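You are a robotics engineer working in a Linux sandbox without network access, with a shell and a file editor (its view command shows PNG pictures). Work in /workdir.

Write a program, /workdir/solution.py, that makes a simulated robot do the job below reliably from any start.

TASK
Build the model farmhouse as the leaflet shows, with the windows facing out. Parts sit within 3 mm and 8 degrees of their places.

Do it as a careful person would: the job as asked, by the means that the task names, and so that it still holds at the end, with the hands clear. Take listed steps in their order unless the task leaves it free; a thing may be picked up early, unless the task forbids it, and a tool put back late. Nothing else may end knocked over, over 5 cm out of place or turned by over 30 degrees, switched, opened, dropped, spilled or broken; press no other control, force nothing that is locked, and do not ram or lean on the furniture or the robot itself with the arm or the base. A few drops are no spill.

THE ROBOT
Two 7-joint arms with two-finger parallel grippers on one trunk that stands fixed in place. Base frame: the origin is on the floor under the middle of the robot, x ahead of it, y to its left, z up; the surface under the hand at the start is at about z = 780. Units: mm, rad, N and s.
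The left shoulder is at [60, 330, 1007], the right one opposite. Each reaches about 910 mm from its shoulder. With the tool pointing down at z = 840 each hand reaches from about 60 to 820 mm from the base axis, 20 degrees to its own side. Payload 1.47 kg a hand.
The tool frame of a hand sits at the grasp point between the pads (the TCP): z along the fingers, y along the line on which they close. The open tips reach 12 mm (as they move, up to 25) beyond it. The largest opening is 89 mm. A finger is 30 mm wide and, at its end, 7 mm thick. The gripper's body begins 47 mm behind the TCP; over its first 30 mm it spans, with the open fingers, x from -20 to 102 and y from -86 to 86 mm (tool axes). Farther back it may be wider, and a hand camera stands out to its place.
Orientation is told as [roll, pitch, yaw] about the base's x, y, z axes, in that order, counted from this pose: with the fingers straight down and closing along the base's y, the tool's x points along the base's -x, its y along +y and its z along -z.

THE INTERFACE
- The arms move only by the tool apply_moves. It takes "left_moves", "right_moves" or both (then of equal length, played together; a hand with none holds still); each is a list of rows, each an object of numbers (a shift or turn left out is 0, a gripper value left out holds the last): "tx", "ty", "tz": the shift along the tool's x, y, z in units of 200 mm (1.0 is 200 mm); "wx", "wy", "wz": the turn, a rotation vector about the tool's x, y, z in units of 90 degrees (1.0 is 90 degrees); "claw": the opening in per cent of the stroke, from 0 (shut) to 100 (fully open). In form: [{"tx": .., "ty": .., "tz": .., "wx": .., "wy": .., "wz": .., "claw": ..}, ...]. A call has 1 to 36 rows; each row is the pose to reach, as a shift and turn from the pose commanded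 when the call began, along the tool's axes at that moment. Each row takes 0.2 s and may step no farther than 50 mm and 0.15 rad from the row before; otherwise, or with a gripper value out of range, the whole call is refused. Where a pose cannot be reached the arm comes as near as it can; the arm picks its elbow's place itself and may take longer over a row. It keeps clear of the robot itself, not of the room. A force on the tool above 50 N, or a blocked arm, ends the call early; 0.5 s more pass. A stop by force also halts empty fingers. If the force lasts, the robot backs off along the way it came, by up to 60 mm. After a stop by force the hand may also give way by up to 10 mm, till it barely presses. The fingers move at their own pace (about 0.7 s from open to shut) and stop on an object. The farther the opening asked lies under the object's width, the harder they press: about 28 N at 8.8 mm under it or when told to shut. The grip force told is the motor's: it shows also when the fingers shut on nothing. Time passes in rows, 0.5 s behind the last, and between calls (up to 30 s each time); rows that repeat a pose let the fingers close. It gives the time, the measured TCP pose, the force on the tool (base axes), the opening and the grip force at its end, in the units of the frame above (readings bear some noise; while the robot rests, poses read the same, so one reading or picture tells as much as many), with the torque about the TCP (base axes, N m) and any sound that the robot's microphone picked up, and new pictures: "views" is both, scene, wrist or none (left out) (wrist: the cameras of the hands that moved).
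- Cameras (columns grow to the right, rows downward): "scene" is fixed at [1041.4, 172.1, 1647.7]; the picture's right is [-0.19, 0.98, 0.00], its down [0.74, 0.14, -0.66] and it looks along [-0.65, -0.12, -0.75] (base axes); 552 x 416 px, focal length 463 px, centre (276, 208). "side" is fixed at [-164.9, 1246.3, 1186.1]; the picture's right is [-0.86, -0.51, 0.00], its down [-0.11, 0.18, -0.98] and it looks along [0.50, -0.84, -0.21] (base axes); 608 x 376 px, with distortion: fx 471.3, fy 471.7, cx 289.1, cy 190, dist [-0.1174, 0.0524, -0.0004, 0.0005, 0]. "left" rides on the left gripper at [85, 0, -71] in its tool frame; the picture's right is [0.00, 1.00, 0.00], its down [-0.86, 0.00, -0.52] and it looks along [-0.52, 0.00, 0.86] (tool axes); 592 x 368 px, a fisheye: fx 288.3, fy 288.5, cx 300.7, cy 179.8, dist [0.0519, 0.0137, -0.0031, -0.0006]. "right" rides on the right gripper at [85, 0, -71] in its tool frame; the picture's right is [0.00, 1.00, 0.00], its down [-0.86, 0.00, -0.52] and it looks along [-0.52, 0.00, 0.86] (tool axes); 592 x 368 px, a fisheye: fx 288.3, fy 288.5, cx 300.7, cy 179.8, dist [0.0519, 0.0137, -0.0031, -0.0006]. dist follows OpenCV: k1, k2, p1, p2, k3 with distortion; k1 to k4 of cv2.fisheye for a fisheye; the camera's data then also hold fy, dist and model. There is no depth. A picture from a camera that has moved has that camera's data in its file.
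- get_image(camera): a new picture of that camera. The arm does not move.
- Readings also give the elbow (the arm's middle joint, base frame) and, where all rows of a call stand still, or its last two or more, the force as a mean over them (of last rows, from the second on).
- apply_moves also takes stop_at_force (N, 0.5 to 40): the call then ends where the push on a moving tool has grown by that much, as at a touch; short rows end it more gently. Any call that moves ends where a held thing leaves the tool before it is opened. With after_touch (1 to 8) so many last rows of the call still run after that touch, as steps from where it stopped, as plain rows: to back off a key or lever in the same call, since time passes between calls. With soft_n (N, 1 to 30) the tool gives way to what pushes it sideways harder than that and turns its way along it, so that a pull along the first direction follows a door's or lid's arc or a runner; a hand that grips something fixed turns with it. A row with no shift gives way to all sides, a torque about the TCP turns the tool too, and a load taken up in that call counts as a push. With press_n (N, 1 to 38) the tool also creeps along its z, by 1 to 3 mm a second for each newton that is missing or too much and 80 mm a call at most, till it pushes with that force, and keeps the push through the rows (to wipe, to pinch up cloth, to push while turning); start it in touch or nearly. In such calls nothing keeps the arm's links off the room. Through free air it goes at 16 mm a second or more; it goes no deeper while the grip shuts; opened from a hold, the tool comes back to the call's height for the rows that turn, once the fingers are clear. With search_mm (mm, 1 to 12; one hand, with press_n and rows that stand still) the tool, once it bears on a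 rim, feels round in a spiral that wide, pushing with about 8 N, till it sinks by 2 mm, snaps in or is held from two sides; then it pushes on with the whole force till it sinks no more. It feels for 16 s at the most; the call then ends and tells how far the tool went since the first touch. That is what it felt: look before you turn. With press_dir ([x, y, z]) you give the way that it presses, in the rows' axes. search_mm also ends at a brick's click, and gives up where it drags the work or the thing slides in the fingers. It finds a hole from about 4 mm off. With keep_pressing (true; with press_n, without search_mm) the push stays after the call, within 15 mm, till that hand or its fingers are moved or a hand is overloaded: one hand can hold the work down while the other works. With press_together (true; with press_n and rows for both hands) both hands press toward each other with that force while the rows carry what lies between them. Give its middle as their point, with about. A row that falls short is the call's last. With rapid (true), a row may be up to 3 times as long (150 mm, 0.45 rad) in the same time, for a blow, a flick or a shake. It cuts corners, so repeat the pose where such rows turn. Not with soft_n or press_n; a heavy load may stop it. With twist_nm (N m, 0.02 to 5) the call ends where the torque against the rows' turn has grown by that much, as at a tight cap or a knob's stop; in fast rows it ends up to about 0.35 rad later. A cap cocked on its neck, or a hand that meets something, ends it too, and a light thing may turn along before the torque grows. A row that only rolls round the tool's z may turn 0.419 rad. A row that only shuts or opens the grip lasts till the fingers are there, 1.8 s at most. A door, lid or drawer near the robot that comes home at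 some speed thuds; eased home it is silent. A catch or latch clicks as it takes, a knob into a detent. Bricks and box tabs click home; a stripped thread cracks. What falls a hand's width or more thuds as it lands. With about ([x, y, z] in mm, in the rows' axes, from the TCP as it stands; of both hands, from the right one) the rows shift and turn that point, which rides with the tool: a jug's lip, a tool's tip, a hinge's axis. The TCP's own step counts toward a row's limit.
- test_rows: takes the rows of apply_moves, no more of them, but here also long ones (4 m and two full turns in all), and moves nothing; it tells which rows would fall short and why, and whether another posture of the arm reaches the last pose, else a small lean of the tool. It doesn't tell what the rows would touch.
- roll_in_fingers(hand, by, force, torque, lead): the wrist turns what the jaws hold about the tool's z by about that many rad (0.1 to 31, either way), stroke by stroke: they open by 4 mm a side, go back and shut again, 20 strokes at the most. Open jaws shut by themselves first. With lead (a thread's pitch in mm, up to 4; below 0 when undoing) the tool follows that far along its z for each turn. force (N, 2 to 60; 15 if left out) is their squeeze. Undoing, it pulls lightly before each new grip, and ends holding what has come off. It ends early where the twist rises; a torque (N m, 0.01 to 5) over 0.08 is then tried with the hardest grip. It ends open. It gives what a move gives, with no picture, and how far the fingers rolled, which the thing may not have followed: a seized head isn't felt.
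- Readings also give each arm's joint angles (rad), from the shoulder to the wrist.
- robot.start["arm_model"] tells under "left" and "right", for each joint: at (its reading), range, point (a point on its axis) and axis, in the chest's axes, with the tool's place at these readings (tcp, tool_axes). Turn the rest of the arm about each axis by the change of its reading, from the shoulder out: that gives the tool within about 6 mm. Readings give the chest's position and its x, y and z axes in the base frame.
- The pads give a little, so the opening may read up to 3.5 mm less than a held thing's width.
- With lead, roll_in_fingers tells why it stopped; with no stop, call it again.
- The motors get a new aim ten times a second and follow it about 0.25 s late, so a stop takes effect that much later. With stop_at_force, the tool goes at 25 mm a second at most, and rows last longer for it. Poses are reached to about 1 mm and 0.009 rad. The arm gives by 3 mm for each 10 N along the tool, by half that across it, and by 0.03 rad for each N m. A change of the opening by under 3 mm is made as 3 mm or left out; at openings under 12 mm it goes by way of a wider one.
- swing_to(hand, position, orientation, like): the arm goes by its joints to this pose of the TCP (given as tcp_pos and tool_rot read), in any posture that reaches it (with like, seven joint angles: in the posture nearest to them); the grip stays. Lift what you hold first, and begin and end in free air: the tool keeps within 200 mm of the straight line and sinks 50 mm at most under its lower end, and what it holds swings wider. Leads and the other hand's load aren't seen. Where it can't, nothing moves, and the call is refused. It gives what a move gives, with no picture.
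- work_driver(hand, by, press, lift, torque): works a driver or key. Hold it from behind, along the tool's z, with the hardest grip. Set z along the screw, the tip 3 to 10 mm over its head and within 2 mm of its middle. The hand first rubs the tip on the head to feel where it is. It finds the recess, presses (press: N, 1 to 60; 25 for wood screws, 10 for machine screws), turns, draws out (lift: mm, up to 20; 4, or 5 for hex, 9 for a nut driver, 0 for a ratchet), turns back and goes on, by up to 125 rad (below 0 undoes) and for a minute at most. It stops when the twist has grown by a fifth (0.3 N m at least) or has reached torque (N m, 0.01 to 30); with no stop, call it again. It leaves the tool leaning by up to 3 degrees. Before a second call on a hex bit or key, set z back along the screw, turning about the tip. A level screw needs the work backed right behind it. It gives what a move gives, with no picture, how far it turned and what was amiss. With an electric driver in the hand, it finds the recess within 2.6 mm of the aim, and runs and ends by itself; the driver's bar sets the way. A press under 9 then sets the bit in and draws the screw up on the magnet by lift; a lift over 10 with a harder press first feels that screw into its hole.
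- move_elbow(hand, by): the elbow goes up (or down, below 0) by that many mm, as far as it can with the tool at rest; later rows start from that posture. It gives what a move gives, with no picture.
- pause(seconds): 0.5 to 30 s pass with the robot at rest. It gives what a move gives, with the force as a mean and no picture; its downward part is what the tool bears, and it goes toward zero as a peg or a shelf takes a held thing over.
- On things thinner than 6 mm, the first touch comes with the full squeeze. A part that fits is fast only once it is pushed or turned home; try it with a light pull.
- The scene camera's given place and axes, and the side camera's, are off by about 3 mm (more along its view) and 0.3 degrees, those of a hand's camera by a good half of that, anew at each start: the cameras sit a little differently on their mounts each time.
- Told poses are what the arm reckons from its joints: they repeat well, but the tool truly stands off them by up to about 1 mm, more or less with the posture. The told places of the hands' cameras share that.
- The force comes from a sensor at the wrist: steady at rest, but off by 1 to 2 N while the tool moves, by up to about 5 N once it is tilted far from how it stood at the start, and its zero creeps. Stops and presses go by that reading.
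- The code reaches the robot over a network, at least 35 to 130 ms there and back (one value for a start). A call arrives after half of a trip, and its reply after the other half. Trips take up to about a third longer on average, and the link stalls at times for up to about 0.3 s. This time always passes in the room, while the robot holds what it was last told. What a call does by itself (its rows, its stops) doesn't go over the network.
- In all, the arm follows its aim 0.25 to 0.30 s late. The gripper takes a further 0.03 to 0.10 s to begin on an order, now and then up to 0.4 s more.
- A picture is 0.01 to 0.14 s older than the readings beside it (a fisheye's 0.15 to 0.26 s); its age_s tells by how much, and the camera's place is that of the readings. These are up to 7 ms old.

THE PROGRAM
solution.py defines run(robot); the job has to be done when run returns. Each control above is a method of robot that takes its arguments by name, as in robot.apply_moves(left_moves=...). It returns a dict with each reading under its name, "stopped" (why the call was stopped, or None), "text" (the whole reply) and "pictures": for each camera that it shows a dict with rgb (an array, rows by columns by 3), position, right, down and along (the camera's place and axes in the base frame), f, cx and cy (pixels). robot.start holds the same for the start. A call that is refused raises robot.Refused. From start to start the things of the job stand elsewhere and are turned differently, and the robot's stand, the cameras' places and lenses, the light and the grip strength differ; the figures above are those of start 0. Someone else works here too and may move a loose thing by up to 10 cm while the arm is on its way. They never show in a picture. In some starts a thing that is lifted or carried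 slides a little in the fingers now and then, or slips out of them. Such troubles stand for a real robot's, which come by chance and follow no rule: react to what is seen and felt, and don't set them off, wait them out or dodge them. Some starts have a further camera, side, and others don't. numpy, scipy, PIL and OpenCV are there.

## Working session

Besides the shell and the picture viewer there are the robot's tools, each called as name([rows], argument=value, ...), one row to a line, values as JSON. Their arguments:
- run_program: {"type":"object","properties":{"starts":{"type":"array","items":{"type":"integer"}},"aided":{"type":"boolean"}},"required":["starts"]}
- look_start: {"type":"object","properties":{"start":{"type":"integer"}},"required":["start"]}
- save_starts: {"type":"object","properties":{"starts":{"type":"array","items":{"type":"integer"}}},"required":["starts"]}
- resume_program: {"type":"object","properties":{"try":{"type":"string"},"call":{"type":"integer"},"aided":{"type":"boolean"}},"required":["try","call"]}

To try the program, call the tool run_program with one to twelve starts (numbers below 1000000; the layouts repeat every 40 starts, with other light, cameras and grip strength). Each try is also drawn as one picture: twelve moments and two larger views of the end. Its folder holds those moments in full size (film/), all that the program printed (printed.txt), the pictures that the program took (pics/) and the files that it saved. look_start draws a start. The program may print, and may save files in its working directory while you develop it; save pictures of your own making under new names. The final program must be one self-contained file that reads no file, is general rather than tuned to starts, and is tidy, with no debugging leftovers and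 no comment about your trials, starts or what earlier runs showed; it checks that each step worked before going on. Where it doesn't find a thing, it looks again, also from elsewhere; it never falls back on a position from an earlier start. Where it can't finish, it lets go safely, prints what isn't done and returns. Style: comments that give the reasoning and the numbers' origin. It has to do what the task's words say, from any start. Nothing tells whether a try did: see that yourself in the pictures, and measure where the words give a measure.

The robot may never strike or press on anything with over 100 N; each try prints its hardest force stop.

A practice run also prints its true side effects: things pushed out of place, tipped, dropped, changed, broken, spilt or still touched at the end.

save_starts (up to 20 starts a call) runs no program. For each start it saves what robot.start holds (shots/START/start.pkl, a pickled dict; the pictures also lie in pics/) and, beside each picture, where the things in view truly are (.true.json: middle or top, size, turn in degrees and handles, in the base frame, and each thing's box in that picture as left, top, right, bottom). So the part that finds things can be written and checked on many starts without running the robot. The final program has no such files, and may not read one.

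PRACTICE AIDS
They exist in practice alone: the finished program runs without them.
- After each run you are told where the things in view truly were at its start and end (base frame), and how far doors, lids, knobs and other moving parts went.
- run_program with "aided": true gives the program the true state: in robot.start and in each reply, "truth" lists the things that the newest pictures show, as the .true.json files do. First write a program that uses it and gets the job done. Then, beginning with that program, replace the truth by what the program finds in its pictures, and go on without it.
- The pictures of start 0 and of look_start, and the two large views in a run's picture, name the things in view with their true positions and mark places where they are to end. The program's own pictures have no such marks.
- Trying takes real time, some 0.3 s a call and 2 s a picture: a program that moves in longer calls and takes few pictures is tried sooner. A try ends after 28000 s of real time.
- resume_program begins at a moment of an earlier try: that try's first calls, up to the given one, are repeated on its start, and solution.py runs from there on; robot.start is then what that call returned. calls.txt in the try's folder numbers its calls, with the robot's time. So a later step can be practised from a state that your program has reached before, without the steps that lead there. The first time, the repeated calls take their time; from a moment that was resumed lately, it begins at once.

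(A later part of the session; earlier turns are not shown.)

```bash
cd /workdir; cat src/c_view.py src/d_arm.py
```

```text
# ----------------------------------------------------------------------------------------------
# Pictures, and fitting a shape's edges to them.
# ----------------------------------------------------------------------------------------------
class View:
    """One picture of a hand camera that stood at pose. blockers are the (solid, pose) pairs of
    the hand and its load, which may stand in the picture. cast is the camera's colour cast."""

    def __init__(self, picture, pose, blockers=(), cast=(0, 0, 0)):
        self.pose, self.blockers, self.cast = pose, list(blockers), np.float32(cast)
        self.focal = np.array([picture['f'], picture['fy']])
        self.centre = np.array([picture['cx'], picture['cy']])
        self.dist = np.array(picture['dist'])
        self.rgb = np.asarray(picture['rgb'])
        self.size = np.array(self.rgb.shape[1::-1])
        self.smooth = cv2.GaussianBlur(self.rgb.astype(np.float32), (0, 0), 0.7)
        self.slopes = [cv2.Scharr(self.smooth, cv2.CV_32F, 1 - k, k, scale=1 / 32) for k in (0, 1)]

    @property
    def eye(self):
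        return self.pose[:3, 3]

    def tones(self):
        """The picture in the terms of PAINTS, with the mat's usual tone taken off."""
        mix = np.float32([[1 / 3, 1, 0], [1 / 3, -1, 1], [1 / 3, 0, -1]])
        return np.log(self.smooth + 8) @ mix - np.float32([4.65, -0.22, 0.2]) - self.cast

    def project(self, points):
        """OpenCV's fisheye model."""
        q = (points - self.eye) @ self.pose[:3, :3]
        off_axis = np.maximum(np.hypot(q[..., 0], q[..., 1]), 1e-9)
        angle = np.minimum(np.arctan2(off_axis, q[..., 2]), 1.5)
        a2, k = angle * angle, self.dist
        scale = angle * (1 + a2 * (k[0] + a2 * (k[1] + a2 * (k[2] + a2 * k[3])))) / off_axis
        return q[..., :2] * scale[..., None] * self.focal + self.centre

    def sees(self, points, others=(), border=4):
        pixels = self.project(points)
        seen = ((pixels > border) & (pixels < self.size - 1 - border)).all(-1)
        for solid, T in [*self.blockers, *others]:
            if seen.any():
                back = inv(T)
                seen[seen] = ~solid.hides(apply(back, self.eye), apply(back, points[seen]))
        return seen


def sample(image, pixels):
    flat = pixels.reshape(len(pixels), -1, 2).astype(np.float32)
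    values = cv2.remap(image, flat, None, cv2.INTER_LINEAR, borderMode=cv2.BORDER_REPLICATE)
    return values.reshape(pixels.shape[:-1] + image.shape[2:])


def visible_edges(shape, T, view, others):
    """The edge samples that should show in the picture, and which of them lie on the outline."""
    to_eye = apply(inv(T), view.eye) - shape.edge
    distance = np.linalg.norm(to_eye, axis=1, keepdims=True)
    facing = np.einsum('ifk,ik->if', shape.edge_normals, to_eye / distance)
    front = (facing > 0) & shape.edge_bare
    outline = front.sum(1) == 1
    # The two edges of a face that looks under 2.5 px wide blur into one: keep the outer one only.
    sliver = (front & (facing * shape.edge_widths * view.focal[0] / distance < 2.5)).any(1)
    index = np.flatnonzero(outline | (front.all(1) & shape.edge_sharp & ~sliver))
    lifted = apply(T, shape.edge[index] + 0.4 * shape.edge_out[index])
    index = index[view.sees(lifted, [(shape, T), *others])]
    return index, outline[index], (sliver & shape.edge_sharp)[index]


def match_edges(shape, T, view, visible, reach):
    """Looks across each visible edge sample, up to reach px, for the picture's edge. Gives the
    points, how many px they move across the edge per mm, the px to go, a weight of 0 to 1, and
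    the weight that a perfect edge would have there."""
    index, outline, sliver = visible
    points = apply(T, shape.edge[index])
    pixels = view.project(points)
    per_mm = (view.project(points[:, None] + 0.1 * np.eye(3)) - pixels[:, None]) / 0.1
    along = np.einsum('ik,ikj->ij', shape.edge_way[index] @ T[:3, :3].T, per_mm)
    end_on = np.linalg.norm(along, axis=1) < 0.2 * np.linalg.norm(per_mm, axis=(1, 2))
    along = unit(along)
    across = along[:, ::-1] * [1, -1]
    steps = np.arange(-np.ceil(reach) - 1, np.ceil(reach) + 1.1, 0.5)
    grid = (pixels[:, None, None] + steps[:, None, None] * across[:, None, None]
            + np.array([-1.0, 1.0])[:, None] * along[:, None, None])
    dx, dy = (sample(slope, grid).mean(2) for slope in view.slopes)
    slope_across = np.linalg.norm(dx * across[:, None, :1] + dy * across[:, None, 1:], axis=2)
    slope_along = np.linalg.norm(dx * along[:, None, :1] + dy * along[:, None, 1:], axis=2)
    # Contrast counts against the local brightness, so that dark parts and dim rooms score alike.
    light = sample(view.smooth, grid[:, :, 0]).mean(2) + 30
    contrast = np.maximum(slope_across - 1.5 * slope_along - 1.0, 0) / light
    before, here, after = slope_across[:, :-2], slope_across[:, 1:-1], slope_across[:, 2:]
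    strength = np.where((here >= before) & (here > after), contrast[:, 1:-1], 0)
    strength = strength / (strength + 0.04)
    best = (strength * np.exp(-(steps[1:-1] / reach) ** 2)).argmax(1)
    a, b, c, strength = (v[np.arange(len(best)), best] for v in (before, here, after, strength))
    offset = steps[1:-1][best] + 0.25 * (a - c) / np.minimum(a - 2 * b + c, -1e-6) * (strength > 0)
    wanted = np.where(outline, 1, 0.6) * np.where(sliver, 0.4, 1) * ~end_on
    return points, np.einsum('ikj,ij->ik', per_mm, across), offset, strength * wanted, wanted


def twist_rows(points, per_mm, origin):
    """How the edge offsets change with a nudge about origin."""
    return np.hstack([per_mm, np.cross(points - origin, per_mm)])




def fit(body, T, views, others, spread, reaches=(8, 5, 3, 2, 2), frame=None):
    """Moves a rigid body, a list of (shape, pose in the body), from T till its edges lie on those
    in the pictures. spread is how far T may be off: three shifts and three turns, along the axes
    of frame (by default the base's axes, through the body's middle)."""
    frame = shift(*apply(T @ body[0][1], body[0][0].middle)) if frame is None else frame
    stiffness = 1 / np.concatenate([spread[:3], np.radians(spread[3:])]) ** 2
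    axes, held, moved = np.kron(np.eye(2), frame[:3, :3]), inv(frame) @ T, np.zeros(6)
    for count, reach in enumerate(reaches):
        placed = [(shape, T @ local) for shape, local in body]
        if count % 3 == 0:
            visible = [[visible_edges(*item, view, [*others, *placed[:k], *placed[k + 1:]]) for view in views]
                       for k, item in enumerate(placed)]
        normal, pull = np.diag(stiffness), -stiffness * moved
        for item, by_view in zip(placed, visible):
            for view, edges in zip(views, by_view):
                if len(edges[0]):
                    points, per_mm, offset, weight, _ = match_edges(*item, view, edges, reach)
                    weight = weight / (1 + (offset / (0.35 * reach)) ** 2)
                    rows = twist_rows(points, per_mm, frame[:3, 3] + axes[:3, :3] @ moved[:3]) @ axes
                    normal += rows.T @ (rows * weight[:, None])
                    pull += rows.T @ (weight * offset)
        moved += np.linalg.solve(normal, pull)
        T = nudge(frame, axes @ moved) @ held
    return T


def calibrate(picture, gap):
    """The camera's true place on its mount, from where its picture shows the fingers' outline."""
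    view, both, links = View(picture, CAMERA), Shape(fingers(gap), 1.5), Solid(linkage(gap))
    # The mount is off by about 1 mm across the view, 1.7 mm along it, and 0.1 degrees.
    stiffness, moved = 1 / np.array([1, 1, 1.7, 0.002, 0.002, 0.002]) ** 2, np.zeros(6)
    for reach in (7, 5, 4, 3, 2, 2, 1.5, 1.5):
        view.pose = CAMERA @ nudge(UPRIGHT, moved)
        index, outline, _ = visible_edges(both, UPRIGHT, view, [(links, UPRIGHT)])
        behind = both.edge[index] + 0.6 * both.edge_out[index]
        behind += 60 * unit(behind - view.eye)
        keep = outline & ~both.hides(view.eye, behind) & ~links.hides(view.eye, behind)
        points, per_mm, offset, weight, _ = match_edges(both, UPRIGHT, view, (index[keep], True, False), reach)
        weight = 4 * weight / (1 + (offset / (0.35 * reach)) ** 2)
        rows = -twist_rows(points, per_mm, view.eye) @ np.kron(np.eye(2), CAMERA[:3, :3])
        moved += np.linalg.solve(rows.T @ (rows * weight[:, None]) + np.diag(stiffness),
                                 rows.T @ (weight * offset) - stiffness * moved)
    return nudge(UPRIGHT, moved)


# ----------------------------------------------------------------------------------------------
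# The arms.
# ----------------------------------------------------------------------------------------------
class Trouble(Exception):
    """A step did not go as it should."""


def between(A, B, share, extra_turns=0):
    """The poses at these shares of the way: the tool's z swings over directly while the tool
    rolls about it, the short way round unless extra turns are asked for."""
    axis = np.cross(A[:3, 2], B[:3, 2])
    swing = np.degrees(np.arctan2(np.linalg.norm(axis), A[:3, 2] @ B[:3, 2]))
    roll = heading((inv(turn(unit(axis), swing) @ A) @ B)[:3, 0]) + 360 * extra_turns
    poses = np.array([turn(unit(axis), s * swing) @ A @ turn(Z, s * roll) for s in share])
    poses[:, :3, 3] = A[:3, 3] + np.outer(share, B[:3, 3] - A[:3, 3])
    return poses, swing, roll


def line(A, B, step=45, extra_turns=0):
    """Poses from A to B, at most step mm and 8 degrees apart (a row may take 50 mm and 8.6)."""
    _, swing, roll = between(A, B, [1], extra_turns)
    count = int(max(apart(A, B)[0] / step, np.hypot(swing, roll) / 8)) + 1
    return between(A, B, np.arange(1, count + 1) / count, extra_turns)[0]


class Arm:
    # From robot.start['arm_model']: shoulder to elbow to wrist, and from there aside and along to the TCP.
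    UPPER, FORE, ASIDE, ALONG = 297.7, 351.2, 76, 247

    def __init__(self, robot, name):
        self.robot, self.name, self.side = robot, name, 1 if name == 'left' else -1
        self.shoulder = np.array([60, 330 * self.side, 1007.0])
        self.load, self.grip, self.cast = None, None, np.zeros(3)
        self.mount = calibrate(robot.start['pictures'][name], robot.start[f'{name}_finger_gap'])
        self.read(robot.start)

    def read(self, reply):
        self.pose = shift(*reply[f'{self.name}_tcp_pos'])
        self.pose[:3, :3] = Rotation.from_euler('xyz', reply[f'{self.name}_tool_rot']).as_matrix() @ DOWN[:3, :3]
        self.gap = reply[f'{self.name}_finger_gap']
        self.roll = np.degrees(reply[f'{self.name}_joint angles'][6])
        self.force = np.array(reply[f'{self.name}_wrist_force'])
        picture = (reply.get('pictures') or {}).get(self.name)
        blockers = [(hand_in_view(round(self.gap)), self.pose)]
        self.view = picture and View(picture, self.pose @ CAMERA @ self.mount, blockers, self.cast)

    def posture(self, poses):
        """An estimate for each tool pose, with the elbow up and a little outward: the reach to
        spare, the wrist's bend, the last joint's angle, and the places of wrist and elbow."""
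        x, z = poses[..., :3, 0], poses[..., :3, 2]
        flange = poses[..., :3, 3] - self.ALONG * z
        forearm, lean = flange - self.shoulder, np.array([0, 0.3 * self.side, 1])
        for _ in range(4):
            outward = unit(forearm - dot(forearm, z)[..., None] * z)
            wrist = flange - self.ASIDE * outward
            span, way = np.linalg.norm(wrist - self.shoulder, axis=-1, keepdims=True), unit(wrist - self.shoulder)
            up = unit(lean - dot(lean, way)[..., None] * way)
            along = (span ** 2 + self.UPPER ** 2 - self.FORE ** 2) / (2 * span)
            elbow = self.shoulder + along * way + np.sqrt(np.maximum(self.UPPER ** 2 - along ** 2, 0)) * up
            # The elbow is cranked: the forearm's axis runs 12.7 degrees below the line to the wrist.
            forearm = unit(wrist - elbow)
            forearm += np.tan(np.radians(12.7)) * np.cross(np.cross(up, way), forearm)
        bend = np.degrees(np.arccos(dot(unit(forearm), z)))
        roll = -self.side * np.degrees(np.arctan2(dot(np.cross(outward, x), z), dot(outward, x)))
        return self.UPPER + self.FORE - span[..., 0], bend, roll, wrist, elbow

    def strain(self, poses):
        """0 for an easy pose, 1 or more for one that is out of reach or too near a limit: the arm
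        stretched or folded, the wrist straight, or the last joint near its end at 175 degrees."""
        spare, bend, roll, _, _ = self.posture(poses)
        return np.max([1 - (spare - 6) / 50, (spare - 340) / 60, 1 - (bend - 12) / 25, (np.abs(roll) - 135) / 30,
                       np.zeros_like(spare)], axis=0)

    def rows(self, poses, gap=None):
        rows, last = [], np.zeros(3)
        for T in inv(self.pose) @ np.asarray(poses):
            w = rotvec(T)
            last = min(w, w - 2 * np.pi * unit(w), key=lambda v: np.linalg.norm(v - last))
            rows.append(dict(zip(('tx', 'ty', 'tz', 'wx', 'wy', 'wz'), map(float, [*T[:3, 3] / 200, *last / (np.pi / 2)]))))
            if gap is not None:
                rows[-1]['claw'] = float(np.clip(100 * gap / FULL_GAP, 0, 100))
        return {f'{self.name}_moves': rows}

    def can_follow(self, poses):
        """The robot's own word on it: it also knows its joints' ranges, its trunk and the other arm."""
        picked = np.unique(np.linspace(0, len(poses) - 1, 36).round().astype(int))
        try:
            return 'every row is in reach' in self.robot.test_rows(**self.rows(np.asarray(poses)[picked]))['text']
        except self.robot.Refused:
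            return False

    def follow(self, poses, gap=None, look=False, **options):
        """Goes through the poses, one row each. Tells why it stopped, or None."""
        # A picture is up to 0.26 s old and the arm 0.3 s late: three rows at rest let it settle.
        poses = [*poses, *[poses[-1]] * 3 * look]
        for first in range(0, len(poses), 36):
            distance, angle = apart(self.pose, poses[first])
            if distance > 49.5 or angle > 8.55:
                return 'it fell short'
            views = 'wrist' if look and first + 36 >= len(poses) else 'none'
            reply = self.robot.apply_moves(**self.rows(poses[first:first + 36], gap), views=views, **options)
            self.read(reply)
            if reply['stopped']:
                return reply['stopped']
        return None

    def set_gap(self, gap):
        self.follow([self.pose] * 2, gap)

    def look(self):
        self.follow([self.pose], look=True)
        return self.view
```

```bash
cd /workdir; cat src/e_scene.py src/f_find.py; cat solution.py; cat dev/lib.py dev/surv.py dev/tdet.py dev/det.sh
```

```text
# ----------------------------------------------------------------------------------------------
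# What stands where, and how to get about without touching it.
# ----------------------------------------------------------------------------------------------
class Part:
    def __init__(self, kind, pose):
        self.kind, self.pose = kind, pose

    @property
    def middle(self):
        return apply(self.pose, self.kind.shape.middle)


def find_board(views):
    """The place and heading at which a rectangle of the mat's size covers the most green."""
    cell, best = 4, (-np.inf, None)
    points = grid(np.arange(0, 1200, cell), np.arange(-1000, 1000, cell), MAT_Z)[:, :, 0]
    green = np.zeros(points.shape[:2], np.float32)
    for view in views:
        r, g, b = np.moveaxis(sample(view.smooth, view.project(points)), -1, 0)
        seen = view.sees(points.reshape(-1, 3)).reshape(green.shape)
        green += seen * np.where((g > 1.1 * r) & (g > b), 1, -0.5)
    for yaw in range(-20, 21):
        inside = apply(turn(Z, -yaw), grid(np.arange(-75, 76), np.arange(-130, 131), 0)[:, :, 0] * cell)
        mat = np.clip((MAT.high[:2] - np.abs(inside[..., :2])) / cell + 0.5, 0, 1).prod(-1)
        cover = cv2.filter2D(green, -1, (mat / mat.sum()).astype(np.float32), borderType=cv2.BORDER_CONSTANT)
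        if cover.max() > best[0]:
            best = cover.max(), shift(*points.reshape(-1, 3)[cover.argmax()]) @ turn(Z, yaw)
    return fit([(MAT, UPRIGHT)], best[1], views, [], [5, 5, 0.1, 0.1, 0.1, 1], (5, 4, 3, 2)) if best[0] > 0.15 else None


def mat_tone(view, board):
    """The mat's tone as this camera shows it, against which all paints are judged."""
    points = apply(board, MAT.face)
    points = points[view.sees(points) & (unit(view.eye - points)[:, 2] > 0.5)]
    tones = sample(view.tones, view.project(points)[:, None])[:, 0]
    return np.median(tones[tones[:, 1] <= np.median(tones[:, 1])], axis=0) if len(points) > 50 else np.zeros(3)


def clearances(solid, T, points, limit=30):
    """How far each piece of the solid, put at T, is from the nearest of the points."""
    local = apply(inv(T), points)
    near = local[((local > solid.low - limit) & (local < solid.high + limit)).all(1)]
    return solid.gaps(near).min(0, initial=limit)


class Scene:
    def __init__(self, board):
        self.board, self.parts = board, []
        self.leaflet = board @ LEAFLET_PLACE

    def solids(self, *without):
        return [(LEAFLET, self.leaflet), *((p.kind.shape, p.pose) for p in self.parts if p not in without)]

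    def obstacles(self, *without):
        """Points on everything but the flat ground, 5 mm apart or less on the parts."""
        return np.vstack([apply(self.board, BOARD.edge),
                          *(apply(T, np.vstack([shape.edge, shape.face[::2]])) for shape, T in self.solids(*without))])

    def ground(self, points):
        on_board = (np.abs(apply(inv(self.board), points)[..., :2]) <= BOARD.high[:2]).all(-1)
        return np.where(on_board, MAT_Z, TABLE_Z)

    def room(self, arm, T, gap, points):
        """The least distance of the hand at T, its forearm and its load from anything."""
        moving = [(hand(round(gap)), T)] + ([(arm.load.kind.shape, T @ arm.grip)] if arm.load else [])
        _, _, _, wrist, elbow = arm.posture(T)
        tall = points[points[:, 2] > min(wrist[2], elbow[2]) - 90]
        share = np.clip((tall - wrist) @ (elbow - wrist) / arm.FORE ** 2, 0, 1)
        forearm = np.linalg.norm(tall - wrist - share[:, None] * (elbow - wrist), axis=1).min(initial=200) - 60
        return min(forearm, *(min(clearances(solid, at, points).min(), apply(at, solid.corners)[:, 2].min() - MAT_Z)
                              for solid, at in moving))

    def route(self, arm, goal, gap):
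        """The lowest of a few ways to the goal that stays within reach and clear of everything."""
        start, points, gap = arm.pose, self.obstacles(arm.load), max(gap, arm.gap)
        ends = [max(self.room(arm, T, gap, points), 0) for T in (start, goal)]

        def clear(poses):
            # The arm cuts corners, so the room asked for grows to 25 mm away from the two ends.
            for T in poses[np.argsort(np.arange(len(poses)) % 5, kind='stable')]:
                need = min(25, *(0.8 * room + 0.2 * (apart(T, end)[0] + apart(T, end)[1]) - 2
                                 for room, end in zip(ends, (start, goal))))
                if self.room(arm, T, gap, points) < need:
                    return False
            return True

        for lift, back in sorted(itertools.product((None, 0, 30, 70, 120, 180), (0, 80, 180)),
                                 key=lambda way: (-20 if way[0] is None else way[0]) + way[1]):
            vias = [start.copy(), goal.copy()]
            for via in vias:
                via[2, 3] = via[2, 3] if lift is None else max(start[2, 3], goal[2, 3]) + lift
                via[:2, 3] += back * unit(arm.shoulder[:2] + [150, 0] - via[:2, 3])
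            # The last joint cannot turn round and round: take the way that does not pass its end.
            for extra in (0, -1, 1):
                middle = line(*vias, extra_turns=extra)
                if np.abs(np.diff([arm.roll, *arm.posture(middle)[2]])).max() < 120:
                    break
            legs = [line(start, vias[0]), middle, line(vias[1], goal)]
            poses = np.concatenate([leg for leg, begin in zip(legs, (start, *vias)) if sum(apart(begin, leg[-1])) > 0.5] or legs[2:])
            spare, bend = arm.posture(poses)[:2]
            if (spare.min() > min(5, spare[0] - 1) and spare.max() < max(420, spare[0] + 1) and bend.min() > min(8, bend[0] - 1)
                    and clear(poses) and arm.can_follow(poses)):
                return poses
        return None

    def travel(self, arm, goal, gap=None, look=False):
        """Takes the hand to the goal. False if there is no way there."""
        poses = self.route(arm, goal, arm.gap if gap is None else gap)
        if poses is None:
            return False
        stopped = arm.follow(poses, gap, look)
        if stopped:
            raise Trouble(f'the {arm.name} arm was stopped on its way ({stopped})')
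        return True

    def look(self, arm, eye, targets):
        """A picture from the eye's place, with the hand turned to show most of the targets; or None."""
        poses = np.array([turn(Z, yaw) @ turn(Y, pitch) @ DOWN for yaw in range(0, 360, 30) for pitch in (0, 13, 26)])
        cameras = poses @ CAMERA
        poses[:, :3, 3] = eye - cameras[:, :3, 3]
        # The picture spans 56 degrees to either side and 36 up and down; the fingers fill its lower part.
        aside, below = np.degrees(np.arcsin(unit(targets - eye) @ cameras[:, :3, :2])).transpose(2, 0, 1)
        shown = ((np.abs(aside) < 50) & (below > -30) & (below < 20)).mean(1)
        strain, roll = arm.strain(poses), arm.posture(poses)[2]
        points = self.obstacles(arm.load)
        ranked = [k for k in np.argsort(np.abs(roll - arm.roll) / 90 + 2 * strain - 10 * shown) if strain[k] < 1 and shown[k] > 0.3]
        roomy = (poses[k] for k in ranked if self.room(arm, poses[k], arm.gap, points) > 20)
        return arm.view if any(self.travel(arm, T, look=True) for T in itertools.islice(roomy, 3)) else None


# ----------------------------------------------------------------------------------------------
# Finding parts in the pictures.
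# ----------------------------------------------------------------------------------------------
FOUND, SURE = 0.3, 0.45
DEBUG = False


def likeness(tones, paint, level=1.0):
    """0 to 1. Upright faces (level 0) are darker, and light and shade leave brightness a weak clue."""
    bright, warm, yellow = PAINTS[paint]
    misfit = (((tones[..., 0] - bright + 0.75 * (1 - level)) / 0.5) ** 2 + ((tones[..., 2] - yellow) / 0.12) ** 2
              + ((tones[..., 1] - warm) / (0.3 if paint == 'red' else 0.1)) ** 2)
    return np.exp(-misfit / 2)


def facing_tones(shape, T, view, others, chosen):
    """The tones at those of the chosen face samples that the picture shows, and which they are."""
    points, normals = apply(T, shape.face + 0.3 * shape.face_normal), shape.face_normal @ T[:3, :3].T
    shown = chosen & (dot(unit(view.eye - points), normals) > 0.3)
    shown[shown] = view.sees(points[shown], [(shape, T), *others])
    return (sample(view.tones, view.project(points[shown])[:, None])[:, 0] if shown.any() else np.zeros((0, 3))), shown


def agreement(shape, T, views, others):
    """How well the pictures bear out the shape at T, from 0 to 1. It takes the paint, and edges both
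    along and across it, so that the table's rim is no beam. What is hardly seen scores low."""
    sparse = np.isin(shape.face_paint, list(PAINTS)) & (np.arange(len(shape.face)) % 4 == 0)
    found, asked, paints = np.zeros(3), np.zeros(3), [np.zeros(sparse.sum() // 40 + 2)]
    # Upright edges are short and faint, and those at the foot are lost in shadow.
    height = shape.edge @ T[2, :3]
    worth = np.where(np.abs(shape.edge_way @ T[2, :3]) > 0.7, 0.02, np.where(height < height.min() + 2, 0.3, 1))
    for view in views:
        visible = visible_edges(shape, T, view, others)
        if len(visible[0]):
            _, _, offset, weight, wanted = match_edges(shape, T, view, visible, 2)
            direction = np.abs(shape.edge_way[visible[0]]).argmax(1)
            found += np.bincount(direction, worth[visible[0]] * np.minimum(weight / 0.7, wanted) * np.exp(-(offset / 1.4) ** 2), 3)
            asked += np.bincount(direction, worth[visible[0]] * wanted, 3)
        tones, shown = facing_tones(shape, T, view, others, sparse)
        level = np.maximum(shape.face_normal[shown] @ T[2, :3], 0)
        for paint in set(shape.face_paint[shown]):
            own = shape.face_paint[shown] == paint
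            paints.append(likeness(tones[own], paint, level[own]))
    edges = np.exp(np.average(np.log((found + 0.3) / (asked + 1.5)), weights=np.sqrt(asked) + 1e-6))
    return edges * np.sqrt(np.concatenate(paints).mean())


def views_of(point, views, most=5):
    """The nearest pictures that have the point in them."""
    return sorted((v for v in views if v.sees(point[None])[0]), key=lambda v: np.linalg.norm(v.eye - point))[:most]


def near(point, solids, reach=110):
    return [(solid, T) for solid, T in solids if np.linalg.norm(apply(T, solid.middle) - point) < solid.radius + reach]


def overlap(shape, T, solids):
    """The share of the shape that would lie inside other things."""
    inner = apply(T, (shape.face - 1.7 * shape.face_normal)[::5])
    inside = np.zeros(len(inner), bool)
    for solid, at in near(inner.mean(0), solids, shape.radius):
        inside |= solid.gaps(apply(inv(at), inner)).min(1) < 0
    return inside.mean()


class Layers:
    """The pictures thrown onto level planes and averaged there. An edge or a paint that is really
    at a plane's height falls on the same cell from all pictures; all else is smeared."""
    CELL, STEP, WAYS, RIM = 2.0, 4.5, 8, 64

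    def __init__(self, views, low, high):
        self.views, self.low = views, np.asarray(low[:2]) - self.RIM * self.CELL
        self.shape = tuple((((np.asarray(high[:2]) - low[:2]) / self.CELL + 2 * self.RIM) // 8 * 8 + 8).astype(int))
        self.layers, self.open = {}, []
        for view in views:
            rays = grid(*[np.linspace(-2, 2, 201)] * 2, 1).reshape(-1, 3)
            points = apply(view.pose, 400 * unit(rays))
            hidden = view.project(points[~view.sees(points, border=-1000)])
            mask = np.full(view.size[::-1], 1, np.float32)
            for u, v in hidden[((hidden > -8) & (hidden < view.size + 8)).all(1)].round().astype(int):
                cv2.circle(mask, (u, v), 8, 0, -1)
            self.open.append(cv2.copyMakeBorder(mask[4:-4, 4:-4], 4, 4, 4, 4, cv2.BORDER_CONSTANT, value=0))

    def layer(self, k):
        """For the k-th plane above the table: the edges' strength in each direction, and each paint."""
        if k not in self.layers:
            total = np.zeros((self.WAYS + len(PAINTS), *self.shape), np.float32)
            count = np.full(self.shape, 0.15, np.float32)
            for view, unhidden in zip(self.views, self.open):
                # Only the cells within 300 mm of the camera are sharp enough. Their pixels vary smoothly.
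                first = np.clip((view.eye[:2] - 300 - self.low) / self.CELL // 8 * 8, 0, self.shape).astype(int)
                last = np.minimum(first + 304, self.shape)
                if (last <= first).any():
                    continue
                coarse = grid(*(low + self.CELL * (np.arange(a, b, 4) + 1.5) for low, a, b in zip(self.low, first, last)),
                              TABLE_Z + k * self.STEP)[:, :, 0]
                known = np.dstack([view.project(coarse), np.clip(3 * unit(view.eye - coarse)[..., 2] - 1.6, 0, 1)])
                fine = cv2.resize(known.astype(np.float32), None, fx=4, fy=4, interpolation=cv2.INTER_LINEAR)
                tones, weight = sample(view.tones, fine[..., :2]), sample(unhidden, fine[..., :2]) * fine[..., 2]
                slopes = [cv2.Scharr(tones * np.float32([1, 1.5, 1.5]), cv2.CV_32F, n, 1 - n, scale=1 / 32) for n in (0, 1)]
                xx, xy, yy = (cv2.transform(slopes[i] * slopes[j], np.ones((1, 3))) for i, j in ((0, 0), (0, 1), (1, 1)))
                size = np.sqrt(np.hypot(xx - yy, 2 * xy))
                strength, cos, sin = weight * size / (size + 0.08), (xx - yy) / (size ** 2 + 1e-9), 2 * xy / (size ** 2 + 1e-9)
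                window = np.s_[first[0]:last[0], first[1]:last[1]]
                for n, angle in enumerate(np.arange(self.WAYS) * 2 * np.pi / self.WAYS):
                    total[n][window] += strength * np.maximum(3 * (cos * float(np.cos(angle)) + sin * float(np.sin(angle))) - 2, 0)
                planes = np.moveaxis(np.ascontiguousarray(np.moveaxis(tones, -1, 0)), 0, -1)
                for n, paint in enumerate(PAINTS, self.WAYS):
                    total[n][window] += weight * likeness(planes, paint, 0.8)
                count[window] += weight
            self.layers[k] = (255 * total / count).astype(np.int16)
        return self.layers[k]

    def cells(self):
        """The points that are searched."""
        return grid(*(low + self.CELL * np.arange(self.RIM, n - self.RIM) for low, n in zip(self.low, self.shape)), 0)[:, :, 0]

    def mean(self, points, channels, height):
        total = np.zeros(np.subtract(self.shape, 2 * self.RIM), np.int16)
        cells = np.round(points[:, :2] / self.CELL).astype(int) + self.RIM
        for (i, j), k, channel in zip(cells, np.round((points[:, 2] + height - TABLE_Z) / self.STEP).astype(int), channels):
            total += self.layer(k)[channel, i:i + total.shape[0], j:j + total.shape[1]]
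        return total.astype(np.float32) / (255 * max(len(points), 1))

    def search(self, kind, supports):
        """Poses at which the kind's edges and paints, as seen from above, turn up; the best first.
        supports maps the heights on which it might lie to the cells where it might."""
        shape, cells, found = kind.shape, self.cells(), []
        for rest in kind.rests:
            rest = lying(shape, rest)
            edges, ways, faces, paints = template(shape, rest)
            lengthwise = np.abs(ways % 180 - 90) < 45
            period = min([360, *(abs(heading(same[:3, 0])) for same in (rest @ twin @ inv(rest) for twin in kind.twins[1:])
                                 if same[2, 2] > 0.99)])
            yaws = np.linspace(0, period, int(np.ceil(period * shape.radius / 270)), endpoint=False)
            for height, allowed in supports.items():
                best, best_yaw = np.zeros(allowed.shape, np.float32), np.zeros(allowed.shape)
                for yaw in yaws:
                    way = np.round((ways + yaw) / 180 * self.WAYS).astype(int) % self.WAYS
                    score = self.mean(apply(turn(Z, yaw), faces), self.WAYS + paints, height)
                    for group in (lengthwise, ~lengthwise):
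                        score *= self.mean(apply(turn(Z, yaw), edges[group]), way[group], height)
                    best_yaw[score > best] = yaw
                    np.maximum(best, score, out=best)
                best *= allowed
                peaks = np.argwhere((best == cv2.dilate(best, np.ones((7, 7)))) & (best > 0.015))
                found += [(best[i, j], shift(*cells[i, j, :2], height) @ turn(Z, best_yaw[i, j]) @ rest) for i, j in peaks]
        return sorted(found, key=lambda item: -item[0])


def lying(shape, rest):
    """The pose in which the shape, turned by rest, lies on the origin."""
    middle = apply(rest, shape.middle)
    return shift(-middle[0], -middle[1], -apply(rest, shape.corners)[:, 2].min()) @ rest


def template(shape, T):
    """A few dozen points of edges (with the heading across each) and of faces (with their paints)
    that show from above when the shape is at T."""
    def spread(keep, most):
        return np.flatnonzero(keep)[np.linspace(0, keep.sum() - 1, min(most, keep.sum())).astype(int)]

    above, up = apply(inv(T), [0, 0, 5000]), T[2, :3]
    rise = shape.edge_normals @ up
    edges = spread((rise > 0.3).any(1) & (shape.edge_sharp | (rise < 0.1).any(1)) & (np.abs(shape.edge_way @ up) < 0.6)
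                   & ~shape.hides(above, shape.edge + 0.5 * shape.edge_out), 56)
    faces = spread((shape.face_normal @ up > 0.3) & np.isin(shape.face_paint, list(PAINTS))
                   & ~shape.hides(above, shape.face + 0.5 * shape.face_normal), 24)
    return (apply(T, shape.edge[edges]), heading(shape.edge_way[edges] @ T[:3, :3].T) + 90,
            apply(T, shape.face[faces]), np.array([list(PAINTS).index(paint) for paint in shape.face_paint[faces]]))


def refine(kind, T, views, solids, spread=(4, 4, 3, 8, 8, 8), reaches=(6, 4, 3, 2, 2)):
    """The part fitted to the pictures from T on, and how well it then agrees with them."""
    middle = apply(T, kind.shape.middle)
    views, others = views_of(middle, views), near(middle, solids)
    T = fit([(kind.shape, UPRIGHT)], T, views, others, np.array(spread), reaches)
    return agreement(kind.shape, T, views, others), T


def detect(scene, views, kinds, low, high):
    """Looks for parts of these kinds, one for each entry, between two corners. Adds them to the scene."""
    layers, added = Layers(views, low, high), []
    cells = layers.cells()
    for kind in dict.fromkeys(kinds):
        solids, wanted = scene.solids(), kinds.count(kind)
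        tried, fitted = [], []
        for _, T in layers.search(kind, supports(scene, cells, kind)):
            if len(tried) >= 12 + 5 * wanted or len(tried) >= 3 + 2 * wanted and len(best_apart(kind, fitted, SURE)) >= wanted:
                break
            repeated = any(apart(kind.twin_near(T, U), U)[1] < 20 and np.linalg.norm(T[:3, 3] - U[:3, 3]) < 12 for U in tried)
            if not repeated and overlap(kind.shape, T, solids) < 0.1:
                tried.append(T)
                score, T = refine(kind, T, views, solids)
                # A part that has slid off the rim leans, which the level template does not.
                if 0.25 * SURE < score < SURE:
                    score, T = max((score, T), *(refine(kind, U, views, solids) for U in leanings(kind, tried[-1])), key=first)
                if overlap(kind.shape, T, solids) < 0.1:
                    fitted.append((score, T))
        if DEBUG: print(kind.name, len(tried), ' '.join('%.2f' % [a for a, U in fitted if U is T][0] for T in best_apart(kind, fitted, 0.05)[:wanted + 2]), end='; ')
        for T in best_apart(kind, fitted, FOUND)[:wanted]:
            added.append(Part(kind, T))
            scene.parts.append(added[-1])
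    return added


def first(items):
    return items[0]


def leanings(kind, T):
    middle, along = shift(*apply(T, kind.shape.middle)), T[:3, np.argmax(kind.shape.high - kind.shape.low)]
    return [middle @ turn(axis, s * angle) @ inv(middle) @ T for axis, angle in ((along, 25), (np.cross(along, Z), 8)) for s in BOTH]


def best_apart(kind, fitted, least):
    """The fitted poses that score enough, the best first, without those that lie in a better one."""
    kept = []
    for score, T in sorted(fitted, key=lambda item: -item[0]):
        if score > least and overlap(kind.shape, T, [(kind.shape, U) for U in kept]) < 0.1:
            kept.append(T)
    return kept


def supports(scene, cells, kind):
    """For the table's and the mat's height, the cells at which a part's middle might lie on it."""
    on_board = (scene.ground(cells) == MAT_Z).astype(np.uint8)
    # The table ends 25 mm before the board, and nothing lies behind the leaflet.
    x, y = np.moveaxis(apply(inv(scene.board), cells)[..., :2], -1, 0)
    free = (x > BOARD.low[0] - 25) & ~((x > LEAFLET_PLACE[0, 3]) & (np.abs(y - LEAFLET_PLACE[1, 3]) < LEAFLET.high[1]))
    low, high = free & (cv2.erode(on_board, np.ones((5, 5))) == 0), free & (cv2.dilate(on_board, np.ones((21, 21))) > 0)
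    return {TABLE_Z: low, (TABLE_Z + MAT_Z) / 2: low & high, MAT_Z: high}
import sys; sys.path.insert(0,'/workdir/dev')
from lib import *
def run(robot):
    t0=time.time()
    arms=[Arm(robot,h) for h in('left','right')]
    sc=Scene(find_board([a.view for a in arms]))
    log=[]; truth=[]
    get=robot.apply_moves
    last={}
    def gi(**k):
        r=get(**k); last['r']=r; return r
    robot.apply_moves=gi
    eyes=[apply(sc.board,[(-80,90)[k%2],y,235]) for k,y in enumerate(np.linspace(-490,490,12))]
    field=apply(sc.board,grid(np.linspace(-140,190,8),np.linspace(-540,540,25),0).reshape(-1,3))
    targets=[field[np.linalg.norm(field-e,axis=1)<340] for e in eyes]
    for a in arms:
        other=arms[a is arms[0]]
        if a is arms[0]: sc.travel(other,shift(330,-400,1080)@turn(Z,-90)@DOWN)
        for e,tg in sorted([(e,t) for e,t in zip(eyes,targets) if e[1]*a.side>0],key=lambda e:abs(e[0][1])):
            v=sc.look(a,e,tg)
            if v is None: print('no view',a.name,e.round()); continue
            r=last['r']; log.append(dict(pic=r['pictures'][a.name],pose=a.pose,gap=a.gap,hand=a.name,mount=a.mount)); truth.append(r.get('truth'))
            log[-1]['q']=(a.posture(a.pose),r[a.name+'_joint angles'],r[a.name+'_elbow'])
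    pickle.dump(dict(log=log,truth=truth,board=sc.board),open('survey.pkl','wb'))
    print('real',round(time.time()-t0),'robot',r['time_s'])
import sys,glob,pickle,time
sys.path[:0]=['/workdir/src','/workdir/dev']
for _f in sorted(glob.glob('/workdir/src/[a-z]_*.py')): exec(compile(open(_f).read(),_f,'exec'))
from PIL import Image, ImageDraw
from vv import sheet
def overlay(view,items,others=(),box=None,sc=3,centre=None,half=(80,60),match=False,gain=1.0,rot=True):
    if box is None:
        if centre is None: centre=apply(items[0][1],items[0][0].middle)
        c=view.project(np.array(centre,float)); box=(int(c[0]-half[0]),int(c[1]-half[1]),int(c[0]-half[0])+2*half[0],int(c[1]-half[1])+2*half[1])
    im=Image.fromarray(np.clip(view.rgb*float(gain),0,255).astype(np.uint8)).crop(box); im=im.resize((int(im.width*sc),int(im.height*sc)),Image.BICUBIC); d=ImageDraw.Draw(im)
    for k,(sh,T) in enumerate(items):
        vis=visible_edges(sh,T,view,[o for j,o in enumerate(items) if j!=k]+list(others))
        if len(vis[0])==0: continue
        px=(view.project(apply(T,sh.edge[vis[0]]))+.5-box[:2])*sc
        for (u,v),o in zip(px,vis[1]):
            col=(0,255,255) if o else (255,0,255)
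            d.rectangle([u-.5,v-.5,u+.5,v+.5],fill=col) if sc>=2 else d.point([u,v],fill=col)
    return im.rotate(180) if rot else im
import sys; sys.path.insert(0,'/workdir/dev')
from lib import *
import json,os
SURV=[1,2,3,6,11,17,19,22,24,26]
def load_survey(s,run='010'):
    D=pickle.load(open(f'/workdir/runs/{run}_start{s}/survey.pkl','rb'))
    class R: start=pickle.load(open(f'/workdir/shots/{s}/start.pkl','rb'))
    arms={h:Arm(R,h) for h in('left','right')}; D['board']=find_board([a.view for a in arms.values()])
    cast={h:mat_tone(a.view,D['board']) for h,a in arms.items()}
    return [View(l['pic'],l['pose']@CAMERA@l['mount'],[(hand_in_view(round(l['gap'])),l['pose'])],cast[l['hand']]) for l in D['log']],D
NAMES={'farmhouse base':BASE,'model balcony':BALCONY,'model water trough':TROUGH,'long beam':LONG,'short beam':SHORT,'window beam':WINDOW,'model gable':GABLE}
def truth_pose(t):
    k=NAMES[t['name']]; T=shift(*t['centre'])@turn(Z,t['yaw'])
    if t['tilt']>80: T=T@ON_SIDE
    return k,T@shift(*-k.shape.middle)
def truths(D):
    out={}
    for L in D['truth']:
        for t in L or []: out[(t['name'],tuple(t['centre']))]=t
    return list(out.values())
import sys; sys.path.insert(0,'/workdir/dev')
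from surv import *
import lib; lib.DEBUG=True; cv2.setNumThreads(1)
for s in map(int,sys.argv[1:]):
    views,D=load_survey(s); B=D['board']; sc=Scene(B); t=time.time()
    detect(sc,views,KIT,B[:3,3]-[170,580,0],B[:3,3]+[250,580,0]); t=time.time()-t
    miss=[]
    for tr in truths(D):
        k=NAMES[tr['name']]; k=LONG if k is WINDOW else k; d=min([np.linalg.norm(p.middle-tr['centre']) for p in sc.parts if p.kind is k],default=999)
        if d>2.5: miss.append((tr['name'],tr['centre'],tr['tilt'],round(d)))
    print('\n==',s,len(sc.parts),round(t),'s',miss)
    pickle.dump([(p.kind.name,p.pose) for p in sc.parts],open(f'/tmp/det{s}.pkl','wb'))
export OMP_NUM_THREADS=1 OPENBLAS_NUM_THREADS=1; cd /workdir; python dev/tdet.py 1 2 3 6 11 > /tmp/o1 & python dev/tdet.py 17 19 22 24 26 > /tmp/o2; wait; cat /tmp/o1 /tmp/o2 | sed 's/ beam//g; s/ 0\./ ./g'
```

View /workdir/start0/pics/000_scene.png

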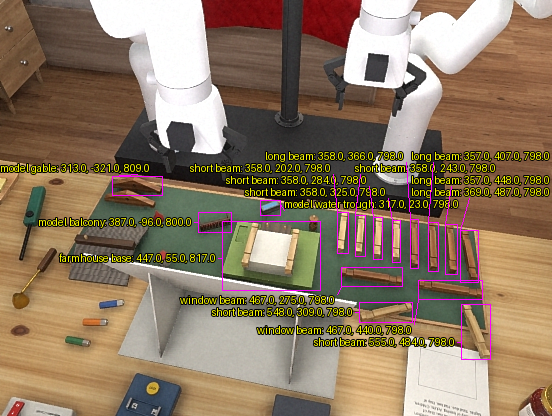

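```bash
cd /workdir; ls runs runs/010_start24 runs/010_start24/film; cat dev/vv.py; ls /tmp/det*.pkl; cat shots/0/pics/*scene*.true.json | head -c 1500
```

```text
runs:
002_start1
004_start0
005_start0
006_start0
007_start0
008_start11
008_start3
009_start11
009_start3
010_start1
010_start11
010_start17
010_start19
010_start2
010_start22
010_start24
010_start26
010_start3
010_start6

runs/010_start24:
calls.txt
film
film.png
pics
printed.txt
solution.py
survey.pkl

runs/010_start24/film:
00_0s.png
01_6s.png
02_6s.png
03_12s.png
04_17s.png
05_17s.png
06_25s.png
07_25s.png
08_34s.png
09_43s.png
10_43s.png
11_47s.png
import sys,pickle; sys.path.insert(0,'/workdir/dev'); sys.path.insert(0,'/workdir')
from geo import *
from PIL import ImageDraw
def sheet(ims,out,cols,labels=None):
    ims=[Image.fromarray(i) if isinstance(i,np.ndarray) else i for i in ims]
    w=max(i.width for i in ims);h=max(i.height for i in ims); M=Image.new('RGB',(w*cols,h*((len(ims)+cols-1)//cols)))
    for k,im in enumerate(ims):
        if labels: ImageDraw.Draw(im).text((3,3),str(labels[k]),fill=(255,255,0))
        M.paste(im,((k%cols)*w,(k//cols)*h))
    M.save(out)
def crop(rgb,box,sc,rot=True):
    im=Image.fromarray(rgb).crop(box); im=im.resize((int(im.width*sc),int(im.height*sc)),Image.LANCZOS)
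    return im.rotate(180) if rot else im
/tmp/det1.pkl
/tmp/det11.pkl
/tmp/det17.pkl
/tmp/det19.pkl
/tmp/det2.pkl
/tmp/det22.pkl
/tmp/det24.pkl
/tmp/det26.pkl
/tmp/det3.pkl
/tmp/det6.pkl
{"time_s": 0.0, "things": [{"name": "farmhouse base", "centre": [447.0, 55.0, 817.0], "size": [196.0, 148.0, 57.0], "yaw": -90.0, "tilt": 0, "foot_top_z": [789.0, 846.0], "box": [222, 221, 320, 290]}, {"name": "model balcony", "centre": [387.0, -96.0, 800.0], "size": [72.0, 22.0, 22.0], "yaw": 119.0, "tilt": 0, "foot_top_z": [789.0, 811.0], "box": [198, 212, 231, 232]}, {"name": "model water trough", "centre": [317.0, 23.0, 798.0], "size": [18.0, 46.0, 18.0], "yaw": 38.0, "tilt": 0, "foot_top_z": [789.0, 807.0], "box": [260, 200, 280, 215]}, {"name": "long beam", "centre": [369.0, 487.0, 798.0], "size": [128.0, 14.0, 18.0], "yaw": 4.0, "tilt": 0, "foot_top_z": [789.0, 807.0], "box": [460, 230, 478, 282]}, {"name": "long beam", "centre": [357.0, 448.0, 798.0], "size": [128.0, 14.0, 18.0], "yaw": 0.0, "tilt": 0, "foot_top_z": [789.0, 807.0], "box": [445, 224, 457, 274]}, {"name": "short beam", "centre": [358.0, 325.0, 798.0], "size": [108.0, 14.0, 18.0], "yaw": 0.0, "tilt": 0, "foot_top_z": [789.0, 807.0], "box": [392, 220, 400, 262]}, {"name": "short beam", "centre": [358.0, 284.0, 798.0], "size": [108.0, 14.0, 18.0], "yaw": 0.0, "tilt": 0, "foot_top_z": [789.0, 807.0], "box": [373, 217, 382, 259]}, {"name": "window beam", "centre": [467.0, 440.0, 798.0], "size": [128.0, 15.0, 18.0], "yaw": -90.0, "tilt": 0, "foot_top_z": [789.0, 807.0], "box": [418, 280, 482, 299]}, {"name": "window beam", "centre": [467.0, 275.0, 798.0], "size": [128.0, 15.0, 18.0], "yaw": -90.0, "tilt": 0, 
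```

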